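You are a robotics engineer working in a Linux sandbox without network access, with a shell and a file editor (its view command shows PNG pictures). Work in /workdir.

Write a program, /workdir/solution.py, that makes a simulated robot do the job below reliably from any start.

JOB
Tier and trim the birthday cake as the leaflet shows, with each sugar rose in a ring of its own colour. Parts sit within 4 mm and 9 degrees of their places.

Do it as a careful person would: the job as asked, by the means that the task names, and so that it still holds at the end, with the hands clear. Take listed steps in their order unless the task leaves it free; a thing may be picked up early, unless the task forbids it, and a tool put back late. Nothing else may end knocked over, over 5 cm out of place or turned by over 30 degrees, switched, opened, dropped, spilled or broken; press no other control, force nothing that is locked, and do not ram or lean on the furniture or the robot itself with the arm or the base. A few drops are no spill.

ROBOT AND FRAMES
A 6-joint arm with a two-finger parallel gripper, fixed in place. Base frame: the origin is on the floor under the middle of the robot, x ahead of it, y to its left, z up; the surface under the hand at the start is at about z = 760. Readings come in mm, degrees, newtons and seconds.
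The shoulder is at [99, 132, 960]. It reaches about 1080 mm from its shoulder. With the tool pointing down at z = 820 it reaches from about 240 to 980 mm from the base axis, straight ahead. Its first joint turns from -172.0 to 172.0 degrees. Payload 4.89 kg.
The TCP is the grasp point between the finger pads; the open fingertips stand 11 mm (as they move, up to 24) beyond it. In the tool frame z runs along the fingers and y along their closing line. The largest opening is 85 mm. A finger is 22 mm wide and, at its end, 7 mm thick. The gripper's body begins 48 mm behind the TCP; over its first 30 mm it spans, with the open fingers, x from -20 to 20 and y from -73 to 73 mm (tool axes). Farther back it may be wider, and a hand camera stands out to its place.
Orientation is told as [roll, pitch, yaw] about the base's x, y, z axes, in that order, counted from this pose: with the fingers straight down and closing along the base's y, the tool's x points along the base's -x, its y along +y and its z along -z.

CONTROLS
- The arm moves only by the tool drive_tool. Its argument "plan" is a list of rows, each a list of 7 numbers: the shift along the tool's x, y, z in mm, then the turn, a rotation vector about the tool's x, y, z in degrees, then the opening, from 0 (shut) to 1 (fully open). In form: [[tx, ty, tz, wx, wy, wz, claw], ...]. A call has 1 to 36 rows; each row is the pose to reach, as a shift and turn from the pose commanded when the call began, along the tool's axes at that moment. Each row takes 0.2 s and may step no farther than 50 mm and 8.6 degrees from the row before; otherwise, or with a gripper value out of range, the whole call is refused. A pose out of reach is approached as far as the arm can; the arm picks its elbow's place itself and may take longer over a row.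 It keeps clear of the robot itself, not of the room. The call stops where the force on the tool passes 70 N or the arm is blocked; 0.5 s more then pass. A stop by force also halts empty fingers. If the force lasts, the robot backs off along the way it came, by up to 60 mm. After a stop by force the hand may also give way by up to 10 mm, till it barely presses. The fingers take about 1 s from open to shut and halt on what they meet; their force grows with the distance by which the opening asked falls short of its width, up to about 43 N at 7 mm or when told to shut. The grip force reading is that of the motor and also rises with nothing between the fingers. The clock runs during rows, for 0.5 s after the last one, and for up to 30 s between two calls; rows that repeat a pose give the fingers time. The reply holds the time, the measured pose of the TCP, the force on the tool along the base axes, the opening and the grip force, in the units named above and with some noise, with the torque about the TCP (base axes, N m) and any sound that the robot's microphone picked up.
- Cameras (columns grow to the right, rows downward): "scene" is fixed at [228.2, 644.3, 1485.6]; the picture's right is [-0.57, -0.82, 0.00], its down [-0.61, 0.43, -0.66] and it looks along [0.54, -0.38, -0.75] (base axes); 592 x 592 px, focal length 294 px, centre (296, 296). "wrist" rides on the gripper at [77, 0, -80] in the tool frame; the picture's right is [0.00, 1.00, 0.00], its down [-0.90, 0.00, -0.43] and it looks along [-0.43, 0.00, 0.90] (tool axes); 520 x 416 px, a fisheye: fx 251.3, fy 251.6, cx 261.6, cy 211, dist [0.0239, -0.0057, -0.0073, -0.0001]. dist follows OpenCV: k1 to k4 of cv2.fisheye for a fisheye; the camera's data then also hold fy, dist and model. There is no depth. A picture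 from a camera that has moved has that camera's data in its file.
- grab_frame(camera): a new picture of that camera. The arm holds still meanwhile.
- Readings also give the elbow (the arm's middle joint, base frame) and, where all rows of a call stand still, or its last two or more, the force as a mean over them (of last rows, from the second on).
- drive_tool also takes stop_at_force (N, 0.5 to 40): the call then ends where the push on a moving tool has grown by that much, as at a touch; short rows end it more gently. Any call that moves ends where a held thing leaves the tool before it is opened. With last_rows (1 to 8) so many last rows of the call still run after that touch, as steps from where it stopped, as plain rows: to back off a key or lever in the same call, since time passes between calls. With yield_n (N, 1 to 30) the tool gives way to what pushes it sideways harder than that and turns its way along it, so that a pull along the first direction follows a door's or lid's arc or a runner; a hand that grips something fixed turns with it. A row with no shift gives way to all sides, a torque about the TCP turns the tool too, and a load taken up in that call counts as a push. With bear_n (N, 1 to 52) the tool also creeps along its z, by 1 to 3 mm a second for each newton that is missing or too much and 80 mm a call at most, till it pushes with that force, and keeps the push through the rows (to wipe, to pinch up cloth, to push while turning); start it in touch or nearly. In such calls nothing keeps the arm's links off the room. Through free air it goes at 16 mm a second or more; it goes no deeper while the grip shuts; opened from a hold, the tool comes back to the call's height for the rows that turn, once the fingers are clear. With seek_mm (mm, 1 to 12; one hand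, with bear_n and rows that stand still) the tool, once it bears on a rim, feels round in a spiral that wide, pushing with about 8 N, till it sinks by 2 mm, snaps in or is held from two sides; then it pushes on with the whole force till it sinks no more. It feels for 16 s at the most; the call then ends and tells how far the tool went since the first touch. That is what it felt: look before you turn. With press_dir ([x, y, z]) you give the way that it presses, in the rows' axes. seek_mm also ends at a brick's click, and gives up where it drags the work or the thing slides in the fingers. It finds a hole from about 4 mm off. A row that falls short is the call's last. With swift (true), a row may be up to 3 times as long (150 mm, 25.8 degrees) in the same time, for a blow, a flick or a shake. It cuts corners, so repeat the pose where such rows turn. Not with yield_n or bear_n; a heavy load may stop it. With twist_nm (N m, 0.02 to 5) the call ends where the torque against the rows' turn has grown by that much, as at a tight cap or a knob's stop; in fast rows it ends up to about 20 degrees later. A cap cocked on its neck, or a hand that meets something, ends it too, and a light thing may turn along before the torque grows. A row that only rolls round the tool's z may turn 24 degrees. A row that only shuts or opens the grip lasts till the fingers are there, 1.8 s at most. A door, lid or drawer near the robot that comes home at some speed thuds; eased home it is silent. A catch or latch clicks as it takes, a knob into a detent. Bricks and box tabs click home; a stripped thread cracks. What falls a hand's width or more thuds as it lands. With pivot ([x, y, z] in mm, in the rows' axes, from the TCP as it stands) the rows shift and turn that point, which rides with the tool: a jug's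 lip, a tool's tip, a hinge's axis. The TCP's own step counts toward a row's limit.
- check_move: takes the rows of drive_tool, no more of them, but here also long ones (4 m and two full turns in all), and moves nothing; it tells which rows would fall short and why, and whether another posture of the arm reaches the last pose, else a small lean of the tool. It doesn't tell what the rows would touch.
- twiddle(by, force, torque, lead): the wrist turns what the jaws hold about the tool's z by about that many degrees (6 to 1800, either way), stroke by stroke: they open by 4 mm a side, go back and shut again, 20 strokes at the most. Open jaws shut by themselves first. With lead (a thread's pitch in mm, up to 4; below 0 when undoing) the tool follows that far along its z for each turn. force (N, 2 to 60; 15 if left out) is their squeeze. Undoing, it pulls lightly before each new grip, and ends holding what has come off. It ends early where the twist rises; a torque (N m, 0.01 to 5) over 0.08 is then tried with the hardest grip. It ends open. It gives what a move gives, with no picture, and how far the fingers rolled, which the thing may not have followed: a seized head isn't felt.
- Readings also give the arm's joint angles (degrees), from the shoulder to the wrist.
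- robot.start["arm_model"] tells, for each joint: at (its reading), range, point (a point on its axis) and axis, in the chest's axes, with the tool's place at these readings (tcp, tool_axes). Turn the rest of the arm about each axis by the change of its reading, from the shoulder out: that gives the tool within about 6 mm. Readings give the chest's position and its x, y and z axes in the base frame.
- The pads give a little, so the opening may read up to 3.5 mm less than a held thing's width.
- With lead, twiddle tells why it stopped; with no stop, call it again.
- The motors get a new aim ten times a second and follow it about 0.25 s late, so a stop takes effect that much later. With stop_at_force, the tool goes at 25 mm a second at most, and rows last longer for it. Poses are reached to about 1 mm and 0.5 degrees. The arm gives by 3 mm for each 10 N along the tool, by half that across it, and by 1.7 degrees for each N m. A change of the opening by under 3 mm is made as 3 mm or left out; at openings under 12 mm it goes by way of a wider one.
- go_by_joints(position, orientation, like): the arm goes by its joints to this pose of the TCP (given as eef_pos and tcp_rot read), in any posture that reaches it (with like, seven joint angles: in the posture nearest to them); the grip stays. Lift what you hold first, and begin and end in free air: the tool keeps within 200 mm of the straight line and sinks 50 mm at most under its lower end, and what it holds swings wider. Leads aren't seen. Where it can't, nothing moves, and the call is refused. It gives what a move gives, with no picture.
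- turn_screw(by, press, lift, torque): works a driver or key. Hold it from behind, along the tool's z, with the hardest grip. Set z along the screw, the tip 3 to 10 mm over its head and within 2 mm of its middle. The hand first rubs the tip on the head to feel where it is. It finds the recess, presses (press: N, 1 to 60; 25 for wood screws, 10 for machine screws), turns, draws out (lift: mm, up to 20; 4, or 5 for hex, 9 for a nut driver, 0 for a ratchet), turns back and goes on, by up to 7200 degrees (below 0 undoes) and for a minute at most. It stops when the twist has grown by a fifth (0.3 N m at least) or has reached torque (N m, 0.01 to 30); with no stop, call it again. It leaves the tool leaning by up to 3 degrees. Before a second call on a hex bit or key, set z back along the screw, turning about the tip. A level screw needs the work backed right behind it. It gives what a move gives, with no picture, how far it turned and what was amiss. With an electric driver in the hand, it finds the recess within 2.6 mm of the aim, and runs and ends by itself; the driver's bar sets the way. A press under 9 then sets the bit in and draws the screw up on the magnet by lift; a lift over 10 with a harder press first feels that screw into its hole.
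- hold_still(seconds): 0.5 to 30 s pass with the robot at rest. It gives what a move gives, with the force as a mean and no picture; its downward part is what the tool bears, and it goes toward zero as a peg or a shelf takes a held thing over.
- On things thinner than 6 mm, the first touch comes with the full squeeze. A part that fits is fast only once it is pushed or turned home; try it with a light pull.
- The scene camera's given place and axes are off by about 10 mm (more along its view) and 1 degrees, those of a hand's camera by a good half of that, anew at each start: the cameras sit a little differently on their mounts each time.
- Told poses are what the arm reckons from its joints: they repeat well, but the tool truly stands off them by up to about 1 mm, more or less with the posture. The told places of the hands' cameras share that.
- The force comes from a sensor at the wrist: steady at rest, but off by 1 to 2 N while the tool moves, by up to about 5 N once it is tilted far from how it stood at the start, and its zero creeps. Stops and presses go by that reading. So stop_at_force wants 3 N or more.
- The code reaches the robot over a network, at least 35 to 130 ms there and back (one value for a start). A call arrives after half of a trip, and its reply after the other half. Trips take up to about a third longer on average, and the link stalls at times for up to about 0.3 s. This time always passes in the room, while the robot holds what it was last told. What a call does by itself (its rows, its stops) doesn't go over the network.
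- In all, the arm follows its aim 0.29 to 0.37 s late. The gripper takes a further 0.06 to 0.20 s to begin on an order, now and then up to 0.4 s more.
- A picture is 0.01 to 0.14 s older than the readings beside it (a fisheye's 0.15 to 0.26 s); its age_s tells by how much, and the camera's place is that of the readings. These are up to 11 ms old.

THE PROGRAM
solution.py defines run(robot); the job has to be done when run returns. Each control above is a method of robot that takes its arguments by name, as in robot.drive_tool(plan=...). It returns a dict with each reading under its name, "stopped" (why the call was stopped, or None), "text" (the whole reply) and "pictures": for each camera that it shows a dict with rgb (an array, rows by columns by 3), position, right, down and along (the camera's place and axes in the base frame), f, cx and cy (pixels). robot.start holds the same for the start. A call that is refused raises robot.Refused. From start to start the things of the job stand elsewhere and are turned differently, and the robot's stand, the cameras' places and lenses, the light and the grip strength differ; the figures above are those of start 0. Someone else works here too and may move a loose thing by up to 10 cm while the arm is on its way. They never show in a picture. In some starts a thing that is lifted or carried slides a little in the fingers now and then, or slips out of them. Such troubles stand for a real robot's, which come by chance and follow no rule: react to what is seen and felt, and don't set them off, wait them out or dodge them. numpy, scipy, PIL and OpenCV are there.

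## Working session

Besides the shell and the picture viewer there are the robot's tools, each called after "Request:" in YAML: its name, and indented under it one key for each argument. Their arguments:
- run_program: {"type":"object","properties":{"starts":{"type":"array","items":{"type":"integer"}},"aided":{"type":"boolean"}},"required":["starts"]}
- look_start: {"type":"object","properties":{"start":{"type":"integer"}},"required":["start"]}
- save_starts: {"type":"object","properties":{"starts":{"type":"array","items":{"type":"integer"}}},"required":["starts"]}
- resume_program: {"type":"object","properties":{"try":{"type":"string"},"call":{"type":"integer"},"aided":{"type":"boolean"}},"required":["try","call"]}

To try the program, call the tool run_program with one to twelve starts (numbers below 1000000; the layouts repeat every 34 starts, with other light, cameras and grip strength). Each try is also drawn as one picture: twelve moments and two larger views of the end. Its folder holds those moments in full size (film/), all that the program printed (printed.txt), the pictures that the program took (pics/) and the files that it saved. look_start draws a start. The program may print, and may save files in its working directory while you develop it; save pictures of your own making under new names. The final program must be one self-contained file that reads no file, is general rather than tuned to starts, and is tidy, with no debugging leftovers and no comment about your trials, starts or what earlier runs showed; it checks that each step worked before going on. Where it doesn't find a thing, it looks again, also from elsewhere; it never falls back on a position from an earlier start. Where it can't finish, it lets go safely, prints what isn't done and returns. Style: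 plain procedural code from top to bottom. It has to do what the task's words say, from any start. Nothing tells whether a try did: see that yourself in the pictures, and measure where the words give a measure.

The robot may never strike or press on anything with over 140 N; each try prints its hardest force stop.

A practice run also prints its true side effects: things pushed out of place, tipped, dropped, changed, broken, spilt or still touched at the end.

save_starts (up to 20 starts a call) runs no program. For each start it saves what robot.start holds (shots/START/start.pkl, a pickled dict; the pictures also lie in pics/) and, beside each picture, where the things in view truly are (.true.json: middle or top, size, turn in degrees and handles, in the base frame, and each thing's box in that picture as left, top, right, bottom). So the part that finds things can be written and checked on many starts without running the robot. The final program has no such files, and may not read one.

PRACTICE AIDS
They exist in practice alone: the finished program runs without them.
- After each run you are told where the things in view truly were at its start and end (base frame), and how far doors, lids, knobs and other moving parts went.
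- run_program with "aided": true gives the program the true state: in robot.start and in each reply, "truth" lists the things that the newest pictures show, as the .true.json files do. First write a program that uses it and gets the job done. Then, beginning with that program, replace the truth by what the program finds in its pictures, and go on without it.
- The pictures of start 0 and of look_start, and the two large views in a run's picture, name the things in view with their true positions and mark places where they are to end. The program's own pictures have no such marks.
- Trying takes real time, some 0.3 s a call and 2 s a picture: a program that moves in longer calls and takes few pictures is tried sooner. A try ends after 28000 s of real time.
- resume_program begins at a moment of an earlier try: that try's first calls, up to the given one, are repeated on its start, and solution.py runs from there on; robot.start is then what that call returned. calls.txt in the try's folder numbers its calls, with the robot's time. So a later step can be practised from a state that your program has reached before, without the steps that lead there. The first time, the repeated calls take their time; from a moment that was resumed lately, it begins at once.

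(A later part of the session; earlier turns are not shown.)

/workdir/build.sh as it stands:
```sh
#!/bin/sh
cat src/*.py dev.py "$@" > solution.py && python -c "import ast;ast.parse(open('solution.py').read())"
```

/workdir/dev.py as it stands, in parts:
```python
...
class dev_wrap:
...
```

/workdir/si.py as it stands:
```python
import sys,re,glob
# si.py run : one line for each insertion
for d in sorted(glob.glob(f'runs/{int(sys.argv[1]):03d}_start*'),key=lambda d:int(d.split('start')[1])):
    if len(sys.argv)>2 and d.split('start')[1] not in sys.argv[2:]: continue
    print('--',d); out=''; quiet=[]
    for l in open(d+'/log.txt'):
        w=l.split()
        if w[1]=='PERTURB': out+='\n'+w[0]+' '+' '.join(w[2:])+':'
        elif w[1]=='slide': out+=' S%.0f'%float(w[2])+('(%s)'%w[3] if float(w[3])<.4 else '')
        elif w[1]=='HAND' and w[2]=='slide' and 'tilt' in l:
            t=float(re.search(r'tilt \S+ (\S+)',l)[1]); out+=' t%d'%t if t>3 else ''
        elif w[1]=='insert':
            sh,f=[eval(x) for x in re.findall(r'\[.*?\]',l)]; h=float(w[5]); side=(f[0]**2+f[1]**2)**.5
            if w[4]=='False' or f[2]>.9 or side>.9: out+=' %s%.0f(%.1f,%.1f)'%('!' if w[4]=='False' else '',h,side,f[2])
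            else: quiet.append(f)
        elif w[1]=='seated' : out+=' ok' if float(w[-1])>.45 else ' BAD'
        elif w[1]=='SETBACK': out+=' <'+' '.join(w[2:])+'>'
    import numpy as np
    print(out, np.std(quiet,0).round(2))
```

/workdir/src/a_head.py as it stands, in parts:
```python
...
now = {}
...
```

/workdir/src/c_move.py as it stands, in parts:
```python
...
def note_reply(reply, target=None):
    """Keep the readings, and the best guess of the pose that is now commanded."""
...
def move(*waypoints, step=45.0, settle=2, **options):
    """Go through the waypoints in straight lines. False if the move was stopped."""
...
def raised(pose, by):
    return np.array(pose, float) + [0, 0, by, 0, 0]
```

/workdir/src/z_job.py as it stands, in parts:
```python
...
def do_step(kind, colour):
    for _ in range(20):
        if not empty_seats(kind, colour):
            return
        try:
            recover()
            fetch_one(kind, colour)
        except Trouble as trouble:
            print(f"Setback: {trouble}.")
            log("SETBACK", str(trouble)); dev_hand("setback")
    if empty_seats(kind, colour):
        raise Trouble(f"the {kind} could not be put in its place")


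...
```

View /workdir/v/d.png

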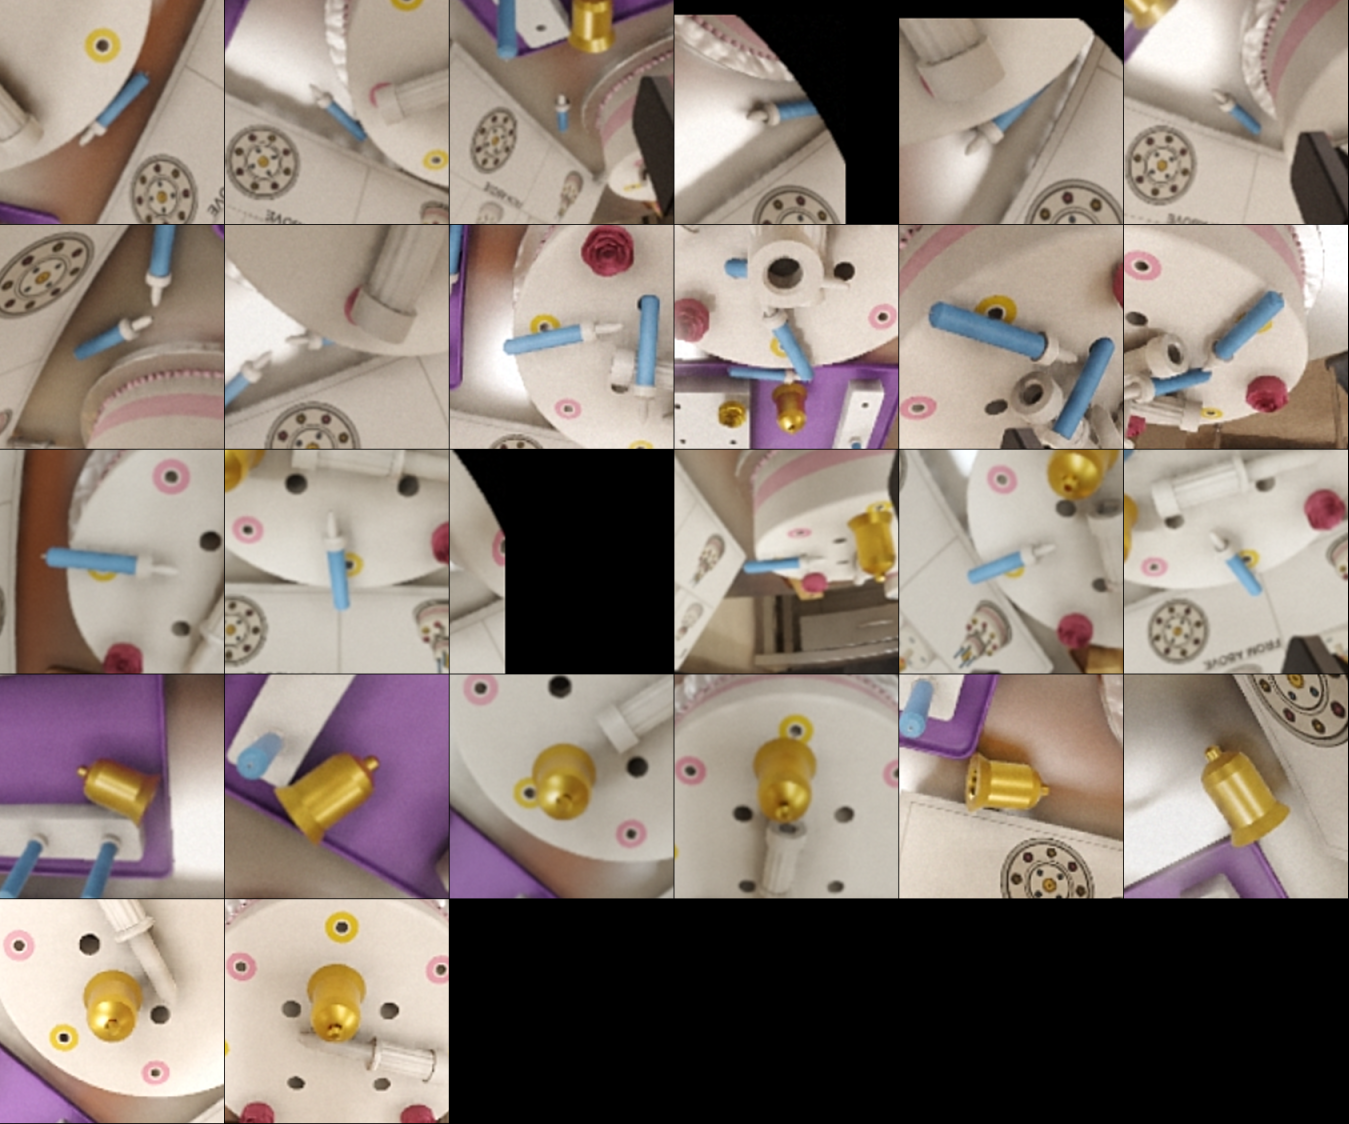

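```bash
cd /workdir && sed -i 's/for _ in range(20):/for _ in range(12):/' src/z_job.py && ./build.sh
```

```text
(no output)
```

Request:
run_program:
  starts: [102,104,107,109,111,112,113,115,117,120]
  aided: true

```text
start 102: the program ran to its end; ended at 884 s after 500 calls; force stops 0; side effects: none; picture: runs/023_start102/film.png
truly, at the start (base frame, mm): bottom cake tier middle [670.0, 337.0, 803.0], turned -91.0 degrees; sugar rose middle [573.0, 130.0, 789.0], turned -91.0 degrees; sugar rose middle [526.0, 18.0, 775.0], turned 85.0 degrees; sugar rose middle [627.0, 75.0, 789.0], turned -91.0 degrees; sugar rose middle [695.0, 38.0, 784.0], turned 26.0 degrees; sugar rose middle [697.0, -35.0, 784.0], turned -76.0 degrees; sugar rose middle [571.0, -32.0, 789.0], turned -91.0 degrees; sugar rose middle [628.0, 129.0, 789.0], turned -91.0 degrees; sugar rose middle [626.0, 21.0, 789.0], turned -91.0 degrees; cake pillar middle [770.0, 710.0, 819.0], turned -91.0 degrees; cake pillar middle [769.0, 654.0, 819.0], turned -91.0 degrees; cake pillar middle [769.0, 598.0, 819.0], turned -91.0 degrees; cake pillar middle [768.0, 542.0, 819.0], turned -91.0 degrees; top cake tier middle [556.0, 632.0, 812.0], turned 129.0 degrees; cake bell middle [865.0, -27.0, 785.0], turned 19.0 degrees; cake candle middle [763.0, 127.0, 807.0], turned -91.0 degrees
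truly, at the end (base frame, mm): bottom cake tier middle [670.0, 337.0, 803.0], turned -91.0 degrees; sugar rose middle [733.0, 274.0, 846.0], turned -90.0 degrees; sugar rose middle [608.0, 402.0, 846.0], turned -145.0 degrees; sugar rose middle [606.0, 276.0, 846.0], turned -90.0 degrees; sugar rose middle [735.0, 400.0, 846.0], turned 31.0 degrees; sugar rose middle [761.0, 338.0, 846.0], turned -76.0 degrees; sugar rose middle [580.0, 339.0, 846.0], turned -90.0 degrees; sugar rose middle [672.0, 428.0, 846.0], turned -91.0 degrees; sugar rose middle [669.0, 249.0, 846.0], turned -90.0 degrees; cake pillar middle [638.0, 306.0, 850.0], turned -90.0 degrees; cake pillar middle [704.0, 370.0, 850.0], turned -90.0 degrees; cake pillar middle [638.0, 371.0, 850.0], turned -91.0 degrees; cake pillar middle [615.0, -193.0, 772.0], turned 105.0 degrees; top cake tier middle [556.0, 632.0, 812.0], turned 129.0 degrees; cake bell middle [865.0, -27.0, 785.0], turned 19.0 degrees; cake candle middle [763.0, 127.0, 807.0], turned -91.0 degrees
Setback: the pillar does not go into its seat.
Setback: the pillar is not where it was.
Setback: no more pillar is to be seen.
Setback: no more pillar is to be seen.
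Setback: no more pillar is to be seen.
Setback: no more pillar is to be seen.
Setback: no more pillar is to be seen.
Setback: no more pillar is to be seen.
Setback: no more pillar is to be seen.
Stopped: the pillar could not be put in its place.
Not done: pillars, top tier, bell, candles.

start 104: the program ran to its end; ended at 1222 s after 670 calls; force stops 0; side effects: none; picture: runs/023_start104/film.png
truly, at the start (base frame, mm): bottom cake tier middle [670.0, 337.0, 803.0], turned -91.0 degrees; sugar rose middle [573.0, 130.0, 789.0], turned -91.0 degrees; sugar rose middle [571.0, 22.0, 789.0], turned -91.0 degrees; sugar rose middle [533.0, 114.0, 777.0], turned -89.0 degrees; sugar rose middle [842.0, -36.0, 780.0], turned -144.0 degrees; sugar rose middle [572.0, 76.0, 789.0], turned -91.0 degrees; sugar rose middle [481.0, -63.0, 780.0], turned -87.0 degrees; sugar rose middle [628.0, 129.0, 789.0], turned -91.0 degrees; sugar rose middle [843.0, 50.0, 780.0], turned -133.0 degrees; cake pillar middle [769.0, 598.0, 819.0], turned -91.0 degrees; cake pillar middle [768.0, 542.0, 819.0], turned -91.0 degrees; top cake tier middle [629.0, 607.0, 812.0], turned -91.0 degrees; cake bell middle [706.0, -7.0, 789.0], turned -80.0 degrees; cake candle middle [763.0, 127.0, 807.0], turned -91.0 degrees; cake candle middle [762.0, 73.0, 807.0], turned -91.0 degrees; cake candle middle [761.0, 19.0, 807.0], turned -91.0 degrees
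truly, at the end (base frame, mm): bottom cake tier middle [670.0, 337.0, 803.0], turned -91.0 degrees; sugar rose middle [732.0, 274.0, 846.0], turned -92.0 degrees; sugar rose middle [605.0, 276.0, 846.0], turned -91.0 degrees; sugar rose middle [735.0, 402.0, 846.0], turned -75.0 degrees; sugar rose middle [670.0, 249.0, 846.0], turned -90.0 degrees; sugar rose middle [761.0, 337.0, 846.0], turned -61.0 degrees; sugar rose middle [580.0, 338.0, 846.0], turned -88.0 degrees; cake pillar middle [702.0, 306.0, 849.0], turned -91.0 degrees; cake pillar middle [637.0, 306.0, 849.0], turned -91.0 degrees; top cake tier middle [670.0, 336.0, 940.0], turned -91.0 degrees; cake bell middle [669.0, 337.0, 981.0], turned -81.0 degrees; cake candle middle [700.0, 366.0, 979.0], turned -135.0 degrees; cake candle middle [642.0, 367.0, 979.0], turned -87.0 degrees; cake candle middle [641.0, 309.0, 979.0], turned -75.0 degrees; cake candle middle [699.0, 308.0, 979.0], turned -151.0 degrees; cake leaflet middle [940.0, 334.0, 893.0], turned -91.0 degrees
The cake is tiered and trimmed.

start 107: the program ran to its end; ended at 1232 s after 688 calls; force stops 0; side effects: none; picture: runs/023_start107/film.png
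truly, at the start (base frame, mm): bottom cake tier middle [741.0, 195.0, 803.0], turned -91.0 degrees; sugar rose middle [648.0, -26.0, 789.0], turned -89.0 degrees; sugar rose middle [580.0, -217.0, 780.0], turned 178.0 degrees; sugar rose middle [703.0, -79.0, 789.0], turned -89.0 degrees; sugar rose middle [704.0, -187.0, 789.0], turned -89.0 degrees; sugar rose middle [563.0, -97.0, 780.0], turned -151.0 degrees; sugar rose middle [760.0, -171.0, 784.0], turned 48.0 degrees; sugar rose middle [703.0, -25.0, 789.0], turned -89.0 degrees; sugar rose middle [928.0, -137.0, 780.0], turned 66.0 degrees; cake pillar middle [840.0, 569.0, 819.0], turned -91.0 degrees; cake pillar middle [840.0, 513.0, 819.0], turned -91.0 degrees; cake pillar middle [839.0, 457.0, 819.0], turned -91.0 degrees; cake pillar middle [838.0, 401.0, 819.0], turned -91.0 degrees; top cake tier middle [664.0, 549.0, 812.0], turned 31.0 degrees; cake bell middle [790.0, -104.0, 789.0], turned 77.0 degrees; cake candle middle [838.0, -78.0, 807.0], turned -89.0 degrees
truly, at the end (base frame, mm): bottom cake tier middle [741.0, 195.0, 803.0], turned -91.0 degrees; sugar rose middle [679.0, 261.0, 846.0], turned -88.0 degrees; sugar rose middle [805.0, 259.0, 846.0], turned 107.0 degrees; sugar rose middle [677.0, 134.0, 846.0], turned -89.0 degrees; sugar rose middle [651.0, 198.0, 846.0], turned 43.0 degrees; sugar rose middle [740.0, 107.0, 846.0], turned -90.0 degrees; sugar rose middle [742.0, 286.0, 846.0], turned 61.0 degrees; cake pillar middle [709.0, 230.0, 849.0], turned -91.0 degrees; top cake tier middle [741.0, 198.0, 940.0], turned -1.0 degrees; cake bell middle [741.0, 197.0, 981.0], turned 77.0 degrees; cake candle middle [712.0, 227.0, 979.0], turned -31.0 degrees; cake candle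 middle [711.0, 170.0, 979.0], turned -104.0 degrees; cake candle middle [770.0, 226.0, 979.0], turned -102.0 degrees; cake candle middle [769.0, 169.0, 979.0], turned -79.0 degrees; cake leaflet middle [1011.0, 193.0, 893.0], turned -91.0 degrees; pillar tray middle [744.0, 486.0, 779.0], turned -91.0 degrees
The cake is tiered and trimmed.

start 109: the program ran to its end; ended at 1373 s after 760 calls; force stops 0; side effects: none; picture: runs/023_start109/film.png
truly, at the start (base frame, mm): bottom cake tier middle [635.0, 160.0, 803.0], turned -91.0 degrees; sugar rose middle [535.0, -43.0, 789.0], turned -92.0 degrees; sugar rose middle [491.0, -171.0, 777.0], turned -123.0 degrees; sugar rose middle [822.0, -133.0, 780.0], turned 50.0 degrees; sugar rose middle [630.0, -215.0, 784.0], turned -128.0 degrees; sugar rose middle [498.0, -98.0, 784.0], turned 63.0 degrees; sugar rose middle [529.0, -205.0, 789.0], turned -92.0 degrees; sugar rose middle [590.0, -45.0, 789.0], turned -92.0 degrees; sugar rose middle [586.0, -153.0, 789.0], turned -92.0 degrees; cake pillar middle [735.0, 533.0, 819.0], turned -91.0 degrees; cake pillar middle [734.0, 477.0, 819.0], turned -91.0 degrees; cake pillar middle [733.0, 421.0, 819.0], turned -91.0 degrees; cake pillar middle [732.0, 365.0, 819.0], turned -91.0 degrees; top cake tier middle [565.0, 498.0, 812.0], turned 37.0 degrees; cake bell middle [665.0, -171.0, 789.0], turned 34.0 degrees; cake candle middle [725.0, -51.0, 807.0], turned -92.0 degrees
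truly, at the end (base frame, mm): bottom cake tier middle [635.0, 160.0, 803.0], turned -91.0 degrees; sugar rose middle [570.0, 99.0, 846.0], turned -93.0 degrees; sugar rose middle [571.0, 227.0, 846.0], turned -134.0 degrees; sugar rose middle [700.0, 223.0, 846.0], turned 50.0 degrees; sugar rose middle [726.0, 159.0, 846.0], turned -95.0 degrees; sugar rose middle [636.0, 252.0, 846.0], turned -93.0 degrees; sugar rose middle [545.0, 163.0, 846.0], turned -90.0 degrees; cake pillar middle [667.0, 193.0, 849.0], turned -90.0 degrees; cake pillar middle [603.0, 194.0, 849.0], turned -90.0 degrees; top cake tier middle [635.0, 161.0, 940.0], turned 0.0 degrees; cake bell middle [634.0, 161.0, 981.0], turned 31.0 degrees; cake candle middle [606.0, 133.0, 979.0], turned -63.0 degrees; cake candle middle [664.0, 191.0, 979.0], turned -105.0 degrees; cake candle middle [606.0, 190.0, 979.0], turned -89.0 degrees; cake candle middle [664.0, 132.0, 979.0], turned -35.0 degrees; cake leaflet middle [905.0, 157.0, 893.0], turned -91.0 degrees
Setback: the rose does not go into its seat.
Setback: the fingers did not close on the rose.
The cake is tiered and trimmed.

start 111: the program ran to its end; ended at 1534 s after 861 calls; force stops 0; side effects: none; picture: runs/023_start111/film.png
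truly, at the start (base frame, mm): bottom cake tier middle [599.0, 337.0, 803.0], turned -91.0 degrees; sugar rose middle [502.0, 130.0, 789.0], turned -91.0 degrees; sugar rose middle [422.0, 53.0, 780.0], turned 154.0 degrees; sugar rose middle [448.0, -2.0, 780.0], turned 126.0 degrees; sugar rose middle [631.0, -39.0, 784.0], turned -145.0 degrees; sugar rose middle [794.0, 51.0, 780.0], turned 175.0 degrees; sugar rose middle [416.0, -27.0, 780.0], turned -127.0 degrees; sugar rose middle [557.0, 129.0, 789.0], turned -91.0 degrees; sugar rose middle [777.0, -48.0, 780.0], turned -20.0 degrees; cake pillar middle [699.0, 710.0, 819.0], turned -91.0 degrees; cake pillar middle [698.0, 654.0, 819.0], turned -91.0 degrees; cake pillar middle [698.0, 598.0, 819.0], turned -91.0 degrees; cake pillar middle [697.0, 542.0, 819.0], turned -91.0 degrees; top cake tier middle [558.0, 607.0, 812.0], turned -91.0 degrees; cake bell middle [612.0, 21.0, 789.0], turned 175.0 degrees; cake candle middle [692.0, 127.0, 807.0], turned -91.0 degrees
truly, at the end (base frame, mm): bottom cake tier middle [600.0, 337.0, 803.0], turned -91.0 degrees; sugar rose middle [662.0, 275.0, 846.0], turned -92.0 degrees; sugar rose middle [663.0, 401.0, 846.0], turned 133.0 degrees; sugar rose middle [535.0, 275.0, 846.0], turned 127.0 degrees; sugar rose middle [537.0, 402.0, 846.0], turned -143.0 degrees; sugar rose middle [601.0, 429.0, 846.0], turned 173.0 degrees; sugar rose middle [510.0, 339.0, 846.0], turned -89.0 degrees; sugar rose middle [598.0, 249.0, 846.0], turned -21.0 degrees; cake pillar middle [568.0, 370.0, 849.0], turned -91.0 degrees; cake pillar middle [567.0, 307.0, 849.0], turned -91.0 degrees; top cake tier middle [601.0, 338.0, 940.0], turned -90.0 degrees; cake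 bell middle [602.0, 339.0, 981.0], turned 179.0 degrees; cake candle middle [630.0, 311.0, 979.0], turned -86.0 degrees; cake candle middle [631.0, 369.0, 979.0], turned -93.0 degrees; cake candle middle [573.0, 311.0, 979.0], turned -73.0 degrees; cake candle middle [555.0, -221.0, 767.0], turned -136.0 degrees
Setback: the rose does not go into its seat.
Setback: the candle does not go into its seat.
Setback: the candle is not where it was.
Setback: no more candle is to be seen.
Setback: no more candle is to be seen.
Setback: no more candle is to be seen.
Setback: no more candle is to be seen.
Setback: no more candle is to be seen.
Setback: no more candle is to be seen.
Setback: no more candle is to be seen.
Stopped: the candle could not be put in its place.
Not done: candles.

start 112: the program ran to its end; ended at 1209 s after 661 calls; force stops 0; side effects: none; picture: runs/023_start112/film.png
truly, at the start (base frame, mm): bottom cake tier middle [670.0, 266.0, 803.0], turned -91.0 degrees; sugar rose middle [573.0, 59.0, 789.0], turned -91.0 degrees; sugar rose middle [899.0, -141.0, 780.0], turned -132.0 degrees; sugar rose middle [707.0, -110.0, 784.0], turned -76.0 degrees; sugar rose middle [626.0, -104.0, 789.0], turned -91.0 degrees; sugar rose middle [527.0, 37.0, 775.0], turned -96.0 degrees; sugar rose middle [515.0, -60.0, 780.0], turned -88.0 degrees; sugar rose middle [628.0, 58.0, 789.0], turned -91.0 degrees; sugar rose middle [626.0, -50.0, 789.0], turned -91.0 degrees; cake pillar middle [770.0, 639.0, 819.0], turned -91.0 degrees; cake pillar middle [769.0, 583.0, 819.0], turned -91.0 degrees; cake pillar middle [769.0, 527.0, 819.0], turned -91.0 degrees; cake pillar middle [768.0, 471.0, 819.0], turned -91.0 degrees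; top cake tier middle [629.0, 536.0, 812.0], turned -91.0 degrees; cake bell middle [695.0, -24.0, 789.0], turned -91.0 degrees; cake candle middle [763.0, 56.0, 807.0], turned -91.0 degrees
truly, at the end (base frame, mm): bottom cake tier middle [670.0, 266.0, 803.0], turned -91.0 degrees; sugar rose middle [605.0, 204.0, 846.0], turned -91.0 degrees; sugar rose middle [735.0, 330.0, 846.0], turned 75.0 degrees; sugar rose middle [607.0, 332.0, 846.0], turned -76.0 degrees; sugar rose middle [733.0, 203.0, 846.0], turned -90.0 degrees; sugar rose middle [581.0, 268.0, 846.0], turned -74.0 degrees; sugar rose middle [760.0, 265.0, 846.0], turned -90.0 degrees; sugar rose middle [672.0, 357.0, 846.0], turned -90.0 degrees; cake pillar middle [638.0, 299.0, 849.0], turned -90.0 degrees; cake pillar middle [703.0, 299.0, 849.0], turned -90.0 degrees; top cake tier middle [670.0, 266.0, 940.0], turned -91.0 degrees; cake bell middle [670.0, 267.0, 981.0], turned -90.0 degrees; cake candle middle [641.0, 238.0, 979.0], turned -61.0 degrees; cake candle middle [642.0, 295.0, 979.0], turned -92.0 degrees; cake candle middle [699.0, 295.0, 979.0], turned -93.0 degrees; cake candle middle [698.0, 238.0, 979.0], turned -32.0 degrees
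The cake is tiered and trimmed.

start 113: the program ran to its end; ended at 1278 s after 709 calls; force stops 0; side effects: none; picture: runs/023_start113/film.png
truly, at the start (base frame, mm): bottom cake tier middle [600.0, 195.0, 803.0], turned -91.0 degrees; sugar rose middle [502.0, -12.0, 789.0], turned -91.0 degrees; sugar rose middle [501.0, -120.0, 789.0], turned -91.0 degrees; sugar rose middle [556.0, -66.0, 789.0], turned -91.0 degrees; sugar rose middle [802.0, -189.0, 780.0], turned -160.0 degrees; sugar rose middle [456.0, -67.0, 775.0], turned 97.0 degrees; sugar rose middle [460.0, -195.0, 777.0], turned 85.0 degrees; sugar rose middle [557.0, -12.0, 789.0], turned -91.0 degrees; sugar rose middle [595.0, -169.0, 784.0], turned 75.0 degrees; cake pillar middle [699.0, 569.0, 819.0], turned -91.0 degrees; cake pillar middle [698.0, 513.0, 819.0], turned -91.0 degrees; cake pillar middle [698.0, 457.0, 819.0], turned -91.0 degrees; cake pillar middle [697.0, 401.0, 819.0], turned -91.0 degrees; top cake tier middle [521.0, 545.0, 812.0], turned -45.0 degrees; cake bell middle [624.0, -94.0, 789.0], turned -91.0 degrees; cake candle middle [692.0, -14.0, 807.0], turned -91.0 degrees
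truly, at the end (base frame, mm): bottom cake tier middle [600.0, 195.0, 803.0], turned -91.0 degrees; sugar rose middle [663.0, 133.0, 846.0], turned -92.0 degrees; sugar rose middle [537.0, 261.0, 846.0], turned -90.0 degrees; sugar rose middle [534.0, 135.0, 846.0], turned -91.0 degrees; sugar rose middle [665.0, 260.0, 846.0], turned 75.0 degrees; sugar rose middle [598.0, 108.0, 846.0], turned 63.0 degrees; sugar rose middle [510.0, 198.0, 846.0], turned 0.0 degrees; sugar rose middle [601.0, 287.0, 846.0], turned -91.0 degrees; sugar rose middle [689.0, 195.0, 846.0], turned 75.0 degrees; cake pillar middle [567.0, 229.0, 849.0], turned -90.0 degrees; cake pillar middle [567.0, 165.0, 849.0], turned -90.0 degrees; cake pillar middle [632.0, 229.0, 849.0], turned -90.0 degrees; top cake tier middle [598.0, 196.0, 940.0], turned -90.0 degrees; cake bell middle [598.0, 197.0, 981.0], turned -89.0 degrees; cake candle middle [569.0, 226.0, 979.0], turned -10.0 degrees; cake candle middle [628.0, 225.0, 979.0], turned -100.0 degrees
Setback: the rose has been moved.
The cake is tiered and trimmed.

start 115: the program ran to its end; ended at 1497 s after 826 calls; force stops 0; side effects: none; picture: runs/023_start115/film.png
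truly, at the start (base frame, mm): bottom cake tier middle [600.0, 337.0, 803.0], turned -91.0 degrees; sugar rose middle [502.0, 130.0, 789.0], turned -91.0 degrees; sugar rose middle [876.0, 8.0, 773.0], turned 103.0 degrees; sugar rose middle [556.0, 75.0, 789.0], turned -91.0 degrees; sugar rose middle [779.0, 14.0, 780.0], turned -167.0 degrees; sugar rose middle [612.0, 39.0, 784.0], turned -73.0 degrees; sugar rose middle [424.0, -39.0, 780.0], turned 169.0 degrees; sugar rose middle [557.0, 129.0, 789.0], turned -91.0 degrees; sugar rose middle [556.0, 21.0, 789.0], turned -91.0 degrees; cake pillar middle [699.0, 710.0, 819.0], turned -91.0 degrees; cake pillar middle [699.0, 654.0, 819.0], turned -91.0 degrees; cake pillar middle [698.0, 598.0, 819.0], turned -91.0 degrees; cake pillar middle [697.0, 542.0, 819.0], turned -91.0 degrees; top cake tier middle [558.0, 607.0, 812.0], turned -91.0 degrees; cake bell middle [615.0, -42.0, 789.0], turned 47.0 degrees; cake candle middle [692.0, 127.0, 807.0], turned -91.0 degrees
truly, at the end (base frame, mm): bottom cake tier middle [600.0, 337.0, 803.0], turned -91.0 degrees; sugar rose middle [536.0, 275.0, 846.0], turned -46.0 degrees; sugar rose middle [538.0, 402.0, 846.0], turned 157.0 degrees; sugar rose middle [664.0, 400.0, 846.0], turned -91.0 degrees; sugar rose middle [662.0, 273.0, 846.0], turned 44.0 degrees; sugar rose middle [602.0, 427.0, 846.0], turned -73.0 degrees; sugar rose middle [689.0, 337.0, 846.0], turned -135.0 degrees; sugar rose middle [599.0, 248.0, 846.0], turned -76.0 degrees; sugar rose middle [511.0, 339.0, 846.0], turned -84.0 degrees; cake pillar middle [568.0, 371.0, 850.0], turned -90.0 degrees; cake pillar middle [544.0, -203.0, 795.0], turned -120.0 degrees; cake pillar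 middle [545.0, -204.0, 772.0], turned -120.0 degrees; cake pillar middle [633.0, 370.0, 850.0], turned -90.0 degrees; top cake tier middle [558.0, 607.0, 812.0], turned -91.0 degrees; cake bell middle [615.0, -42.0, 789.0], turned 47.0 degrees; cake candle middle [692.0, 127.0, 807.0], turned -91.0 degrees
Setback: the rose does not go into its seat.
Setback: the rose does not go into its seat.
Setback: the rose has been moved.
Setback: the rose does not go into its seat.
Setback: the rose is not where it was.
Setback: the pillar does not go into its seat.
Setback: the pillar is not where it was.
Setback: the pillar does not go into its seat.
Setback: the pillar is not where it was.
Setback: no more pillar is to be seen.
Setback: no more pillar is to be seen.
Setback: no more pillar is to be seen.
Setback: no more pillar is to be seen.
Setback: no more pillar is to be seen.
Setback: no more pillar is to be seen.
Stopped: the pillar could not be put in its place.
Not done: pillars, top tier, bell, candles.

start 117: the program ran to its end; ended at 1211 s after 683 calls; force stops 0; side effects: none; picture: runs/023_start117/film.png
truly, at the start (base frame, mm): bottom cake tier middle [600.0, 337.0, 803.0], turned -91.0 degrees; sugar rose middle [502.0, 130.0, 789.0], turned -91.0 degrees; sugar rose middle [763.0, -123.0, 780.0], turned -128.0 degrees; sugar rose middle [420.0, -50.0, 780.0], turned -12.0 degrees; sugar rose middle [446.0, 103.0, 780.0], turned 169.0 degrees; sugar rose middle [447.0, 4.0, 780.0], turned -167.0 degrees; sugar rose middle [601.0, -45.0, 784.0], turned -58.0 degrees; sugar rose middle [557.0, 129.0, 789.0], turned -91.0 degrees; sugar rose middle [556.0, 21.0, 789.0], turned -91.0 degrees; cake pillar middle [699.0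, 710.0, 819.0], turned -91.0 degrees; cake pillar middle [699.0, 654.0, 819.0], turned -91.0 degrees; cake pillar middle [698.0, 598.0, 819.0], turned -91.0 degrees; cake pillar middle [697.0, 542.0, 819.0], turned -91.0 degrees; top cake tier middle [553.0, 712.0, 812.0], turned -133.0 degrees; cake bell middle [790.0, 17.0, 785.0], turned -149.0 degrees; cake candle middle [692.0, 127.0, 807.0], turned -91.0 degrees
truly, at the end (base frame, mm): bottom cake tier middle [600.0, 337.0, 803.0], turned -91.0 degrees; sugar rose middle [535.0, 276.0, 846.0], turned -91.0 degrees; sugar rose middle [663.0, 402.0, 846.0], turned 164.0 degrees; sugar rose middle [536.0, 402.0, 846.0], turned -150.0 degrees; sugar rose middle [601.0, 427.0, 846.0], turned -167.0 degrees; sugar rose middle [599.0, 248.0, 846.0], turned -90.0 degrees; sugar rose middle [509.0, 339.0, 846.0], turned -90.0 degrees; cake pillar middle [567.0, 370.0, 849.0], turned -91.0 degrees; cake pillar middle [567.0, 307.0, 849.0], turned -90.0 degrees; top cake tier middle [600.0, 337.0, 940.0], turned -90.0 degrees; cake bell middle [599.0, 338.0, 981.0], turned -150.0 degrees; cake candle middle [629.0, 309.0, 979.0], turned -86.0 degrees; cake candle middle [570.0, 309.0, 979.0], turned -87.0 degrees; cake candle middle [629.0, 367.0, 979.0], turned -45.0 degrees; cake candle middle [570.0, 367.0, 979.0], turned -86.0 degrees; cake leaflet middle [869.0, 334.0, 893.0], turned -91.0 degrees
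Setback: the rose is not where it was.
The cake is tiered and trimmed.

start 120: the program ran to its end; ended at 1313 s after 712 calls; force stops 0; side effects: none; picture: runs/023_start120/film.png
truly, at the start (base frame, mm): bottom cake tier middle [564.0, 301.0, 803.0], turned -91.0 degrees; sugar rose middle [466.0, 98.0, 789.0], turned -92.0 degrees; sugar rose middle [763.0, 28.0, 780.0], turned -66.0 degrees; sugar rose middle [519.0, 42.0, 789.0], turned -92.0 degrees; sugar rose middle [405.0, 20.0, 780.0], turned -127.0 degrees; sugar rose middle [566.0, -77.0, 784.0], turned 91.0 degrees; sugar rose middle [550.0, -15.0, 784.0], turned 143.0 degrees; sugar rose middle [521.0, 96.0, 789.0], turned -92.0 degrees; sugar rose middle [707.0, 64.0, 780.0], turned 173.0 degrees; cake pillar middle [664.0, 675.0, 819.0], turned -91.0 degrees; cake pillar middle [663.0, 619.0, 819.0], turned -91.0 degrees; cake pillar middle [662.0, 563.0, 819.0], turned -91.0 degrees; cake pillar middle [662.0, 507.0, 819.0], turned -91.0 degrees; top cake tier middle [528.0, 658.0, 812.0], turned -129.0 degrees; cake bell middle [717.0, -67.0, 785.0], turned -135.0 degrees; cake candle middle [656.0, 91.0, 807.0], turned -92.0 degrees
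truly, at the end (base frame, mm): bottom cake tier middle [564.0, 301.0, 803.0], turned -91.0 degrees; sugar rose middle [502.0, 367.0, 846.0], turned -90.0 degrees; sugar rose middle [501.0, 239.0, 846.0], turned 15.0 degrees; sugar rose middle [628.0, 365.0, 846.0], turned -93.0 degrees; sugar rose middle [626.0, 238.0, 846.0], turned -131.0 degrees; sugar rose middle [565.0, 392.0, 846.0], turned 89.0 degrees; sugar rose middle [563.0, 213.0, 846.0], turned 140.0 degrees; sugar rose middle [475.0, 304.0, 846.0], turned -90.0 degrees; sugar rose middle [655.0, 301.0, 846.0], turned 171.0 degrees; cake pillar middle [533.0, 335.0, 849.0], turned -90.0 degrees; cake pillar middle [532.0, 270.0, 849.0], turned -106.0 degrees; top cake tier middle [566.0, 301.0, 940.0], turned -91.0 degrees; cake bell middle [566.0, 302.0, 981.0], turned -135.0 degrees; cake candle middle [595.0, 272.0, 979.0], turned -122.0 degrees; cake candle middle [596.0, 330.0, 979.0], turned -152.0 degrees; cake candle middle [537.0, 273.0, 979.0], turned -63.0 degrees
Setback: the tier slipped out.
The cake is tiered and trimmed.
```

```bash
cd /workdir; grep -H "STOP\|SETBACK" runs/023*/log.txt | sed 's/runs.023_start//; s/.log.txt//' | cut -c1-190 | uniq -f2 -c
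```

```text
      1 102:607 SETBACK the pillar does not go into its seat
      1 102:638 SETBACK the pillar is not where it was
      7 102:851 SETBACK no more pillar is to be seen
      1 109:201 SETBACK the rose does not go into its seat
      1 109:357 SETBACK the fingers did not close on the rose
      1 111:447 SETBACK the rose does not go into its seat
      1 111:1381 SETBACK the candle does not go into its seat
      1 111:1413 SETBACK the candle is not where it was
      7 111:1430 SETBACK no more candle is to be seen
      1 113:412 SETBACK the rose has been moved
      2 115:196 SETBACK the rose does not go into its seat
      1 115:541 SETBACK the rose has been moved
      1 115:873 SETBACK the rose does not go into its seat
      1 115:971 SETBACK the rose is not where it was
      1 115:1274 SETBACK the pillar does not go into its seat
      1 115:1306 SETBACK the pillar is not where it was
      1 115:1429 SETBACK the pillar does not go into its seat
      1 115:1459 SETBACK the pillar is not where it was
      6 115:1468 SETBACK no more pillar is to be seen
      1 117:443 SETBACK the rose is not where it was
      1 120:914 STOP call 499 stopped in row 8: the held thing left the tool; the commanded pose is now the measured one [528.1, 658.7, 898.9]
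      1 120:921 SETBACK the tier slipped out
```

```bash
cd /workdir && python si.py 23 | sed 's/<no more[^>]*>//g' | cut -c1-700; awk '$1>545 && $1<608' runs/023_start102/log.txt | grep -v pic | cut -c1-110 | head -40
```

```text
-- runs/023_start102
 t5 S-2 24(1.3,-0.3) !17(2.2,2.3) !9(1.3,0.5) 9(0.9,-0.2) 7(1.3,0.2) t5 S-1(0.36) ok S-0 S1 ok S0 S-0 ok S0 S0 ok S0 S0 ok S-0 S-0 ok S-0 S0 ok S-0 S-0 ok 55(0.5,1.0) 44(0.8,1.1) 52(1.0,0.8) 49(0.1,5.0) 48(0.7,3.5) <the pillar does not go into its seat> <the pillar is not where it was> ok 40(1.1,-0.1) 37(1.1,-0.3) ok 40(0.9,0.0) 34(1.3,0.1) ok        [0.28 0.34 0.35]
-- runs/023_start104
 S1 29(1.0,-0.3) 24(0.9,-0.3) 22(1.2,-0.1) 17(1.3,0.5) 14(2.1,0.6) 11(2.3,0.4) 6(1.0,0.0) S2 ok S-0 S1 ok S0 29(0.9,-0.1) 6(1.4,-0.2) S-0 ok S0 29(1.1,0.5) 24(0.9,0.4) 14(1.1,-0.1) S0 ok S1 27(1.3,-0.6) 19(1.0,-0.3) S2 ok S0 14(1.3,-0.0) S1 ok S-0 26(1.1,0.5) S0 ok S-0 19(1.0,-0.2) 9(1.2,0.5) 2(0.9,0.6) S0 ok 49(1.0,-0.4) 37(2.0,0.3) 34(1.0,0.1) 7(1.9,0.4) ok 2(1.1,0.3) ok 47(1.0,-0.6) 40(1.1,-0.1) 7(0.9,-0.4) 1(1.5,-0.5) ok 27(0.9,0.6) 6(1.6,0.7) ok S-0 35(0.9,-0.7) 23(1.6,0.5) 17(0.9,-0.3) ok S-0 21(0.9,-1.0) 18(0.9,-0.1) ok S-0 12(1.2,0.6) ok S-1 ok S-1 ok [0.33 0.39 0.43]
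-- runs/023_start107
 S-0 26(1.0,-0.1) S1 ok S-0 S0 ok S-1(0.35) S-1 ok S-1 7(1.0,-0.4) S-0 ok S-0 16(0.9,-0.7) !15(3.7,0.8) 5(1.4,-0.8) S0 ok S-0 S0 ok S-0 17(1.0,-0.3) 10(2.4,0.5) S1 ok S-0 29(1.1,0.5) 17(0.9,0.1) 9(1.3,-0.1) S0 ok 54(0.2,1.0) 47(0.6,1.0) 52(1.2,0.3) 42(1.0,0.7) 6(2.0,0.9) 6(1.2,-0.1) 2(1.4,0.4) ok 52(1.0,-0.5) ok 39(0.9,-0.0) ok 40(1.8,0.5) 37(1.1,-0.6) 28(2.1,1.1) ok S-2 25(1.1,-0.0) ok S-1 ok S-1 ok S-1 ok S0 11(0.9,-0.3) ok [0.34 0.32 0.35]
-- runs/023_start109
 S-1 S-1 19(0.4,1.6) S-1 19(0.3,1.1) S-1 19(0.8,1.3) S-2 !20(0.4,0.4) <the rose does not go into its seat> S-0 24(1.0,-0.1) 21(1.3,0.1) 19(1.0,0.4) 8(1.1,0.5) S-1(0.22) ok S0 24(1.1,-0.2) S0 ok <the fingers did not close on the rose> S-0 S0 ok S-0(0.38) 6(1.8,-0.2) S2(0.32) ok S-0 S-0 ok S0 S0 ok S-0 S0 ok S-0 6(0.9,-0.6) S0 ok 27(1.2,0.0) ok 57(1.0,-0.0) 40(1.3,0.3) 28(0.9,0.6) 13(1.4,0.3) ok ok 45(1.2,-0.5) ok S-1 30(0.9,-0.1) 23(1.1,0.4) 8(1.3,0.3) ok ok S-1 ok S-0 11(1.0,0.0) 6(1.0,-0.0) 3(1.1,-0.1) ok S-1 ok S-0 16(1.0,0.3) 13(1.0,0.1) ok [0.37 0.32 0.34]
-- runs/023_start111
 S-1 29(0.9,-0.5) 19(0.9,0.2) 14(1.0,0.5) 7(1.9,0.4) S-0 ok S-0 S-0 ok S-0 29(0.9,0.5) 22(1.2,0.6) 14(1.8,0.8) 7(2.5,1.2) 6(1.1,1.2) S1 ok S0 26(0.9,-0.0) 11(1.3,0.1) !9(1.9,0.8) 2(1.2,-0.2) S-0 ok S-0 29(0.9,0.2) 27(1.0,-0.1) 14(1.0,0.0) 12(1.1,-0.2) !10(0.1,0.3) S0 20(0.9,0.5) 16(0.6,1.3) S-0 29(0.3,1.0) S-0 29(0.4,1.0) S-0 20(0.2,2.1) <the rose does not go into its seat> S0 S1 ok S0 14(0.2,1.1) S0 24(1.0,-0.5) 19(1.2,0.8) 16(1.2,1.1) 14(1.4,-0.1) S1 ok S-0 9(1.2,-0.3) S-0 ok S0 29(1.0,-0.6) 22(0.9,-0.8) 6(1.0,-0.8) S1 ok 50(1.0,0.0) 47(0.9,-0.0) 34(1.0,0.1) ok 52(1.0,0.2) ok 40(0.9,-0.4) 28(1.0,0.1) 1(1.0,0.2) ok 40(1.3,-0.4) 37(1.0,-0.1) 34(1.7,0.4) 27(0.9,0.2) ok S-1 38(0.9,-0.3) 16(1.0
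-- runs/023_start112
 S0 S1 ok S0 S0 ok S-0 S0 ok S-0 12(1.9,0.2) S0 ok t5 S-0 14(1.1,0.1) t4 S-1 ok S-1 S-0 ok ok S0 S-0 ok S-0 S0 ok ok 39(1.5,0.3) ok 35(1.4,0.5) 28(1.6,0.4) ok ok S-0 ok ok S-0 ok S1 ok S0 ok S-1 ok [0.22 0.21 0.18]
-- runs/023_start113
 S0 S1 ok S-0 S-0 ok S0 S0 ok S0 S-0 ok <the rose has been moved> S0 9(1.1,0.2) S-2 ok S0 12(1.0,-0.1) S-0 ok S-0 S-0 ok S-0 !11(1.1,0.1) S-2(0.34) ok ok 7(1.3,0.4) ok 6(1.0,0.1) ok 55(1.0,-0.2) 35(1.5,-0.4) ok S-1 33(0.9,0.2) 28(1.1,-0.1) ok ok S-0 ok S-1 ok S-0 6(0.9,0.4) ok S-0 ok [0.29 0.3  0.31]
-- runs/023_start115
 S-0 24(0.6,1.4) S-0 17(1.2,0.1) !14(0.8,0.1) S-0 26(1.2,0.5) 20(0.6,2.3) S-2 26(1.5,0.1) 24(0.9,0.0) 22(1.0,0.1) 19(0.8,2.4) S-1 29(1.6,0.0) 27(1.0,-0.1) 21(2.0,-0.3) 19(1.9,0.4) 17(1.8,2.7) 16(1.1,0.9) !16(1.3,0.7) !15(1.1,2.3) <the rose does not go into its seat> S0 S-0 26(1.3,0.5) 16(2.2,1.0) 16(1.5,0.8) 14(1.5,0.2) 10(1.0,-0.3) S0 ok S0 19(1.1,-0.5) 7(1.1,-0.3) S0 ok S-0 14(1.0,0.3) 7(1.2,-0.2) 1(0.6,1.0) S-0 ok S0 29(1.1,0.1) 26(1.5,0.4) 24(1.7,0.8) 21(1.3,0.0) 19(1.4,0.3) !18(0.9,0.6) !18(0.9,1.5) !18(0.7,1.2) S0 29(1.0,-0.8) 27(1.4,-0.7) 23(1.6,-0.2) 22(1.3,0.0) 20(0.9,2.7) S-0 24(1.0,-0.2) 20(0.4,1.9) S-0 29(1.0,-0.2) 19(0.9,2.0) t4 S-0 28(0.9,0.1) 26(1.2,0.2) 24(1.2,0.5) 22(0.9,-0.
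-- runs/023_start117
 S-0 S0 ok S-0 S-0 ok S-0 S0 ok ok S-0 7(1.7,0.0) S-0 ok S1 S1 ok ok <the rose is not where it was> S-0 S-0 ok S-1 S-0 ok S-0 S-0 ok ok ok ok ok 40(1.2,0.0) ok S-0 ok ok S1 ok S-0 ok S-1 ok S0 ok [0.27 0.22 0.19]
-- runs/023_start120
 S0 24(1.0,-0.5) S0 ok S0 22(0.9,0.7) 12(2.5,-0.4) S-0 ok S-0 S0 ok S-0 12(1.1,-0.6) 7(1.2,-0.4) S0 ok S-0 11(1.0,0.2) 7(1.8,-0.1) S-0 ok S0 6(0.9,-0.0) 4(1.3,0.0) S-0 ok S-0 S0 ok S-0 24(1.1,-0.3) S-1 ok 57(0.9,-0.1) 47(1.0,0.1) 44(0.9,0.1) 28(1.0,0.5) !6(1.6,0.9) 2(1.8,0.7) ok ok 45(1.1,1.1) 44(1.2,1.1) 44(0.3,1.0) 42(1.2,1.4) 40(1.5,0.5) 35(1.6,0.8) ok 54(1.0,-0.3) 53(1.3,0.1) 49(1.0,0.1) 47(1.0,-0.6) 42(1.8,1.6) 37(1.7,0.3) 27(1.0,-0.3) 13(1.9,1.1) ok <the tier slipped out> S-0 38(1.0,0.7) 28(1.2,0.7) ok ok S0 11(0.2,1.0) S-1 14(1.6,1.0) 13(0.9,0.1) ok S-1 ok S0 11(1.0,-0.6) ok S0 ok [0.38 0.41 0.4 ]
547 insert [0.0, 0.0] True 57.49 [-0.1, 0.7, 0.2]
549 insert [0.0, 0.0] True 54.79 [0.2, 0.5, 1.0]
554 insert [0.0, 3.5] True 56.29 [0.2, -0.1, 0.2]
556 insert [0.0, 3.5] True 54.69 [-0.2, 0.1, 0.5]
558 insert [0.0, 3.5] True 52.29 [-0.3, 0.2, 0.3]
560 insert [0.0, 3.5] True 49.69 [-0.0, 0.1, 0.3]
562 insert [0.0, 3.5] True 47.29 [-0.2, -0.0, 0.5]
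564 insert [0.0, 3.5] True 44.39 [0.0, -0.8, 1.1]
570 insert [-0.0, -3.5] True 56.99 [-0.0, 0.4, 0.7]
572 insert [-0.0, -3.5] True 54.19 [0.6, 0.0, 0.5]
573 insert [-0.0, -3.5] True 51.99 [0.9, 0.4, 0.8]
575 insert [0.6, -3.2] True 49.89 [0.3, -0.2, 0.5]
577 insert [0.6, -3.2] True 46.79 [0.3, 0.5, 0.9]
584 insert [0.0, 7.0] True 56.89 [-0.1, 0.1, -0.2]
585 insert [0.0, 7.0] True 53.99 [0.0, 0.3, 0.5]
587 insert [0.0, 7.0] True 51.89 [0.2, 0.4, 0.7]
588 insert [0.0, 7.0] True 49.79 [0.1, 0.2, 0.5]
590 insert [0.0, 7.0] True 48.79 [-0.0, 0.1, 5.0]
597 insert [-0.0, -7.0] True 57.39 [0.3, 0.4, 0.1]
599 insert [-0.0, -7.0] True 54.49 [-0.1, -0.4, 0.6]
601 insert [-0.0, -7.0] True 52.39 [0.7, -0.4, 0.1]
603 insert [-0.0, -7.0] True 49.29 [0.2, -0.8, 0.7]
604 insert [-0.0, -7.0] True 48.19 [-0.3, -0.6, 3.5]
607 SETBACK the pillar does not go into its seat
607 HAND setback pillar tool off [1.4, 1.3, -1.0] tilt 0.22 3 w 23.5 28.2
```

```bash
cd /workdir && cat > e8.py <<'E'


def run(robot):
    now.update(robot=dev_wrap(robot), opening=85., held=None, mount=np.zeros(6), shoulder=np.array([60,0,960.]))
    note_reply(robot.start)
    p=now['pose'].copy(); p[4]=20; move(p)
    for T in .5,1,2:
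        F=[]
        for k in range(10):
            note_reply(robot.hold_still(seconds=T)); F.append(now['force'])
        print('hold',T,np.mean(F,0).round(2),np.std(F,0).round(2))
    A=[];B=[];C=[]
    for k in range(12):
        p=raised(p,-2.5); move(p,step=1.3,stop_at_force=3.5); A.append(now['force']); C.append(now['reply']['ft_force'])
        note_reply(robot.hold_still(seconds=1)); B.append(now['force'])
    for n,F in ('mean',A),('last',C),('hold',B): print(n,np.mean(F,0).round(2),np.std(F,0).round(2))
E
./build.sh e8.py
```

```text
(no output)
```

Request:
run_program:
  starts: [115,120]
  aided: true

```text
start 115: the program ran to its end; ended at 95 s after 55 calls; force stops 0; side effects: none; picture: runs/024_start115/film.png
truly, at the start (base frame, mm): bottom cake tier middle [600.0, 337.0, 803.0], turned -91.0 degrees; sugar rose middle [502.0, 130.0, 789.0], turned -91.0 degrees; sugar rose middle [876.0, 8.0, 773.0], turned 103.0 degrees; sugar rose middle [556.0, 75.0, 789.0], turned -91.0 degrees; sugar rose middle [779.0, 14.0, 780.0], turned -167.0 degrees; sugar rose middle [612.0, 39.0, 784.0], turned -73.0 degrees; sugar rose middle [424.0, -39.0, 780.0], turned 169.0 degrees; sugar rose middle [557.0, 129.0, 789.0], turned -91.0 degrees; sugar rose middle [556.0, 21.0, 789.0], turned -91.0 degrees; cake pillar middle [699.0, 710.0, 819.0], turned -91.0 degrees; cake pillar middle [699.0, 654.0, 819.0], turned -91.0 degrees; cake pillar middle [698.0, 598.0, 819.0], turned -91.0 degrees; cake pillar middle [697.0, 542.0, 819.0], turned -91.0 degrees; top cake tier middle [558.0, 607.0, 812.0], turned -91.0 degrees; cake bell middle [615.0, -42.0, 789.0], turned 47.0 degrees; cake candle middle [692.0, 127.0, 807.0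], turned -91.0 degrees
truly, at the end (base frame, mm): bottom cake tier middle [600.0, 337.0, 803.0], turned -91.0 degrees; sugar rose middle [502.0, 130.0, 789.0], turned -91.0 degrees; sugar rose middle [876.0, 8.0, 773.0], turned 103.0 degrees; sugar rose middle [556.0, 75.0, 789.0], turned -91.0 degrees; sugar rose middle [779.0, 14.0, 780.0], turned -167.0 degrees; sugar rose middle [612.0, 39.0, 784.0], turned -73.0 degrees; sugar rose middle [424.0, -39.0, 780.0], turned 169.0 degrees; sugar rose middle [557.0, 129.0, 789.0], turned -91.0 degrees; sugar rose middle [556.0, 21.0, 789.0], turned -91.0 degrees; cake pillar middle [699.0, 710.0, 819.0], turned -91.0 degrees; cake pillar middle [699.0, 654.0, 819.0], turned -91.0 degrees; cake pillar middle [698.0, 598.0, 819.0], turned -91.0 degrees; cake pillar middle [697.0, 542.0, 819.0], turned -91.0 degrees; top cake tier middle [558.0, 607.0, 812.0], turned -91.0 degrees; cake bell middle [615.0, -42.0, 789.0], turned 47.0 degrees; cake candle middle [692.0, 127.0, 807.0], turned -91.0 degrees
hold 0.5 [-0.64 -0.58  0.88] [0.03 0.03 0.03]
hold 1 [-0.63 -0.62  0.83] [0.02 0.03 0.03]
hold 2 [-0.67 -0.66  0.75] [0.05 0.03 0.03]
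mean [-1.04 -0.93  0.53] [0.28 0.41 0.44]
last [-1.07 -0.98  0.58] [0.28 0.45 0.48]
hold [-1.05 -0.93  0.52] [0.29 0.41 0.46]

start 120: the program ran to its end; ended at 95 s after 55 calls; force stops 0; side effects: none; picture: runs/024_start120/film.png
truly, at the start (base frame, mm): bottom cake tier middle [564.0, 301.0, 803.0], turned -91.0 degrees; sugar rose middle [466.0, 98.0, 789.0], turned -92.0 degrees; sugar rose middle [763.0, 28.0, 780.0], turned -66.0 degrees; sugar rose middle [519.0, 42.0, 789.0], turned -92.0 degrees; sugar rose middle [405.0, 20.0, 780.0], turned -127.0 degrees; sugar rose middle [566.0, -77.0, 784.0], turned 91.0 degrees; sugar rose middle [550.0, -15.0, 784.0], turned 143.0 degrees; sugar rose middle [521.0, 96.0, 789.0], turned -92.0 degrees; sugar rose middle [707.0, 64.0, 780.0], turned 173.0 degrees; cake pillar middle [664.0, 675.0, 819.0], turned -91.0 degrees; cake pillar middle [663.0, 619.0, 819.0], turned -91.0 degrees; cake pillar middle [662.0, 563.0, 819.0], turned -91.0 degrees; cake pillar middle [662.0, 507.0, 819.0], turned -91.0 degrees; top cake tier middle [528.0, 658.0, 812.0], turned -129.0 degrees; cake bell middle [717.0, -67.0, 785.0], turned -135.0 degrees; cake candle middle [656.0, 91.0, 807.0], turned -92.0 degrees
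truly, at the end (base frame, mm): bottom cake tier middle [564.0, 301.0, 803.0], turned -91.0 degrees; sugar rose middle [466.0, 98.0, 789.0], turned -92.0 degrees; sugar rose middle [763.0, 28.0, 780.0], turned -66.0 degrees; sugar rose middle [519.0, 42.0, 789.0], turned -92.0 degrees; sugar rose middle [405.0, 20.0, 780.0], turned -127.0 degrees; sugar rose middle [566.0, -77.0, 784.0], turned 91.0 degrees; sugar rose middle [550.0, -15.0, 784.0], turned 143.0 degrees; sugar rose middle [521.0, 96.0, 789.0], turned -92.0 degrees; sugar rose middle [707.0, 64.0, 780.0], turned 173.0 degrees; cake pillar middle [664.0, 675.0, 819.0], turned -91.0 degrees; cake pillar middle [663.0, 619.0, 819.0], turned -91.0 degrees; cake pillar middle [662.0, 563.0, 819.0], turned -91.0 degrees; cake pillar middle [662.0, 507.0, 819.0], turned -91.0 degrees; top cake tier middle [528.0, 658.0, 812.0], turned -129.0 degrees; cake bell middle [717.0, -67.0, 785.0], turned -135.0 degrees; cake candle middle [656.0, 91.0, 807.0], turned -92.0 degrees
hold 0.5 [ 0.37 -0.2   0.01] [0.01 0.02 0.01]
hold 1 [ 0.34 -0.17  0.01] [0.02 0.02 0.01]
hold 2 [ 0.29 -0.24 -0.04] [0.02 0.02 0.01]
mean [ 0.16 -0.33  0.37] [0.2  0.14 0.35]
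last [ 0.18 -0.32  0.32] [0.25 0.24 0.4 ]
hold [ 0.18 -0.31  0.35] [0.25 0.16 0.4 ]
```

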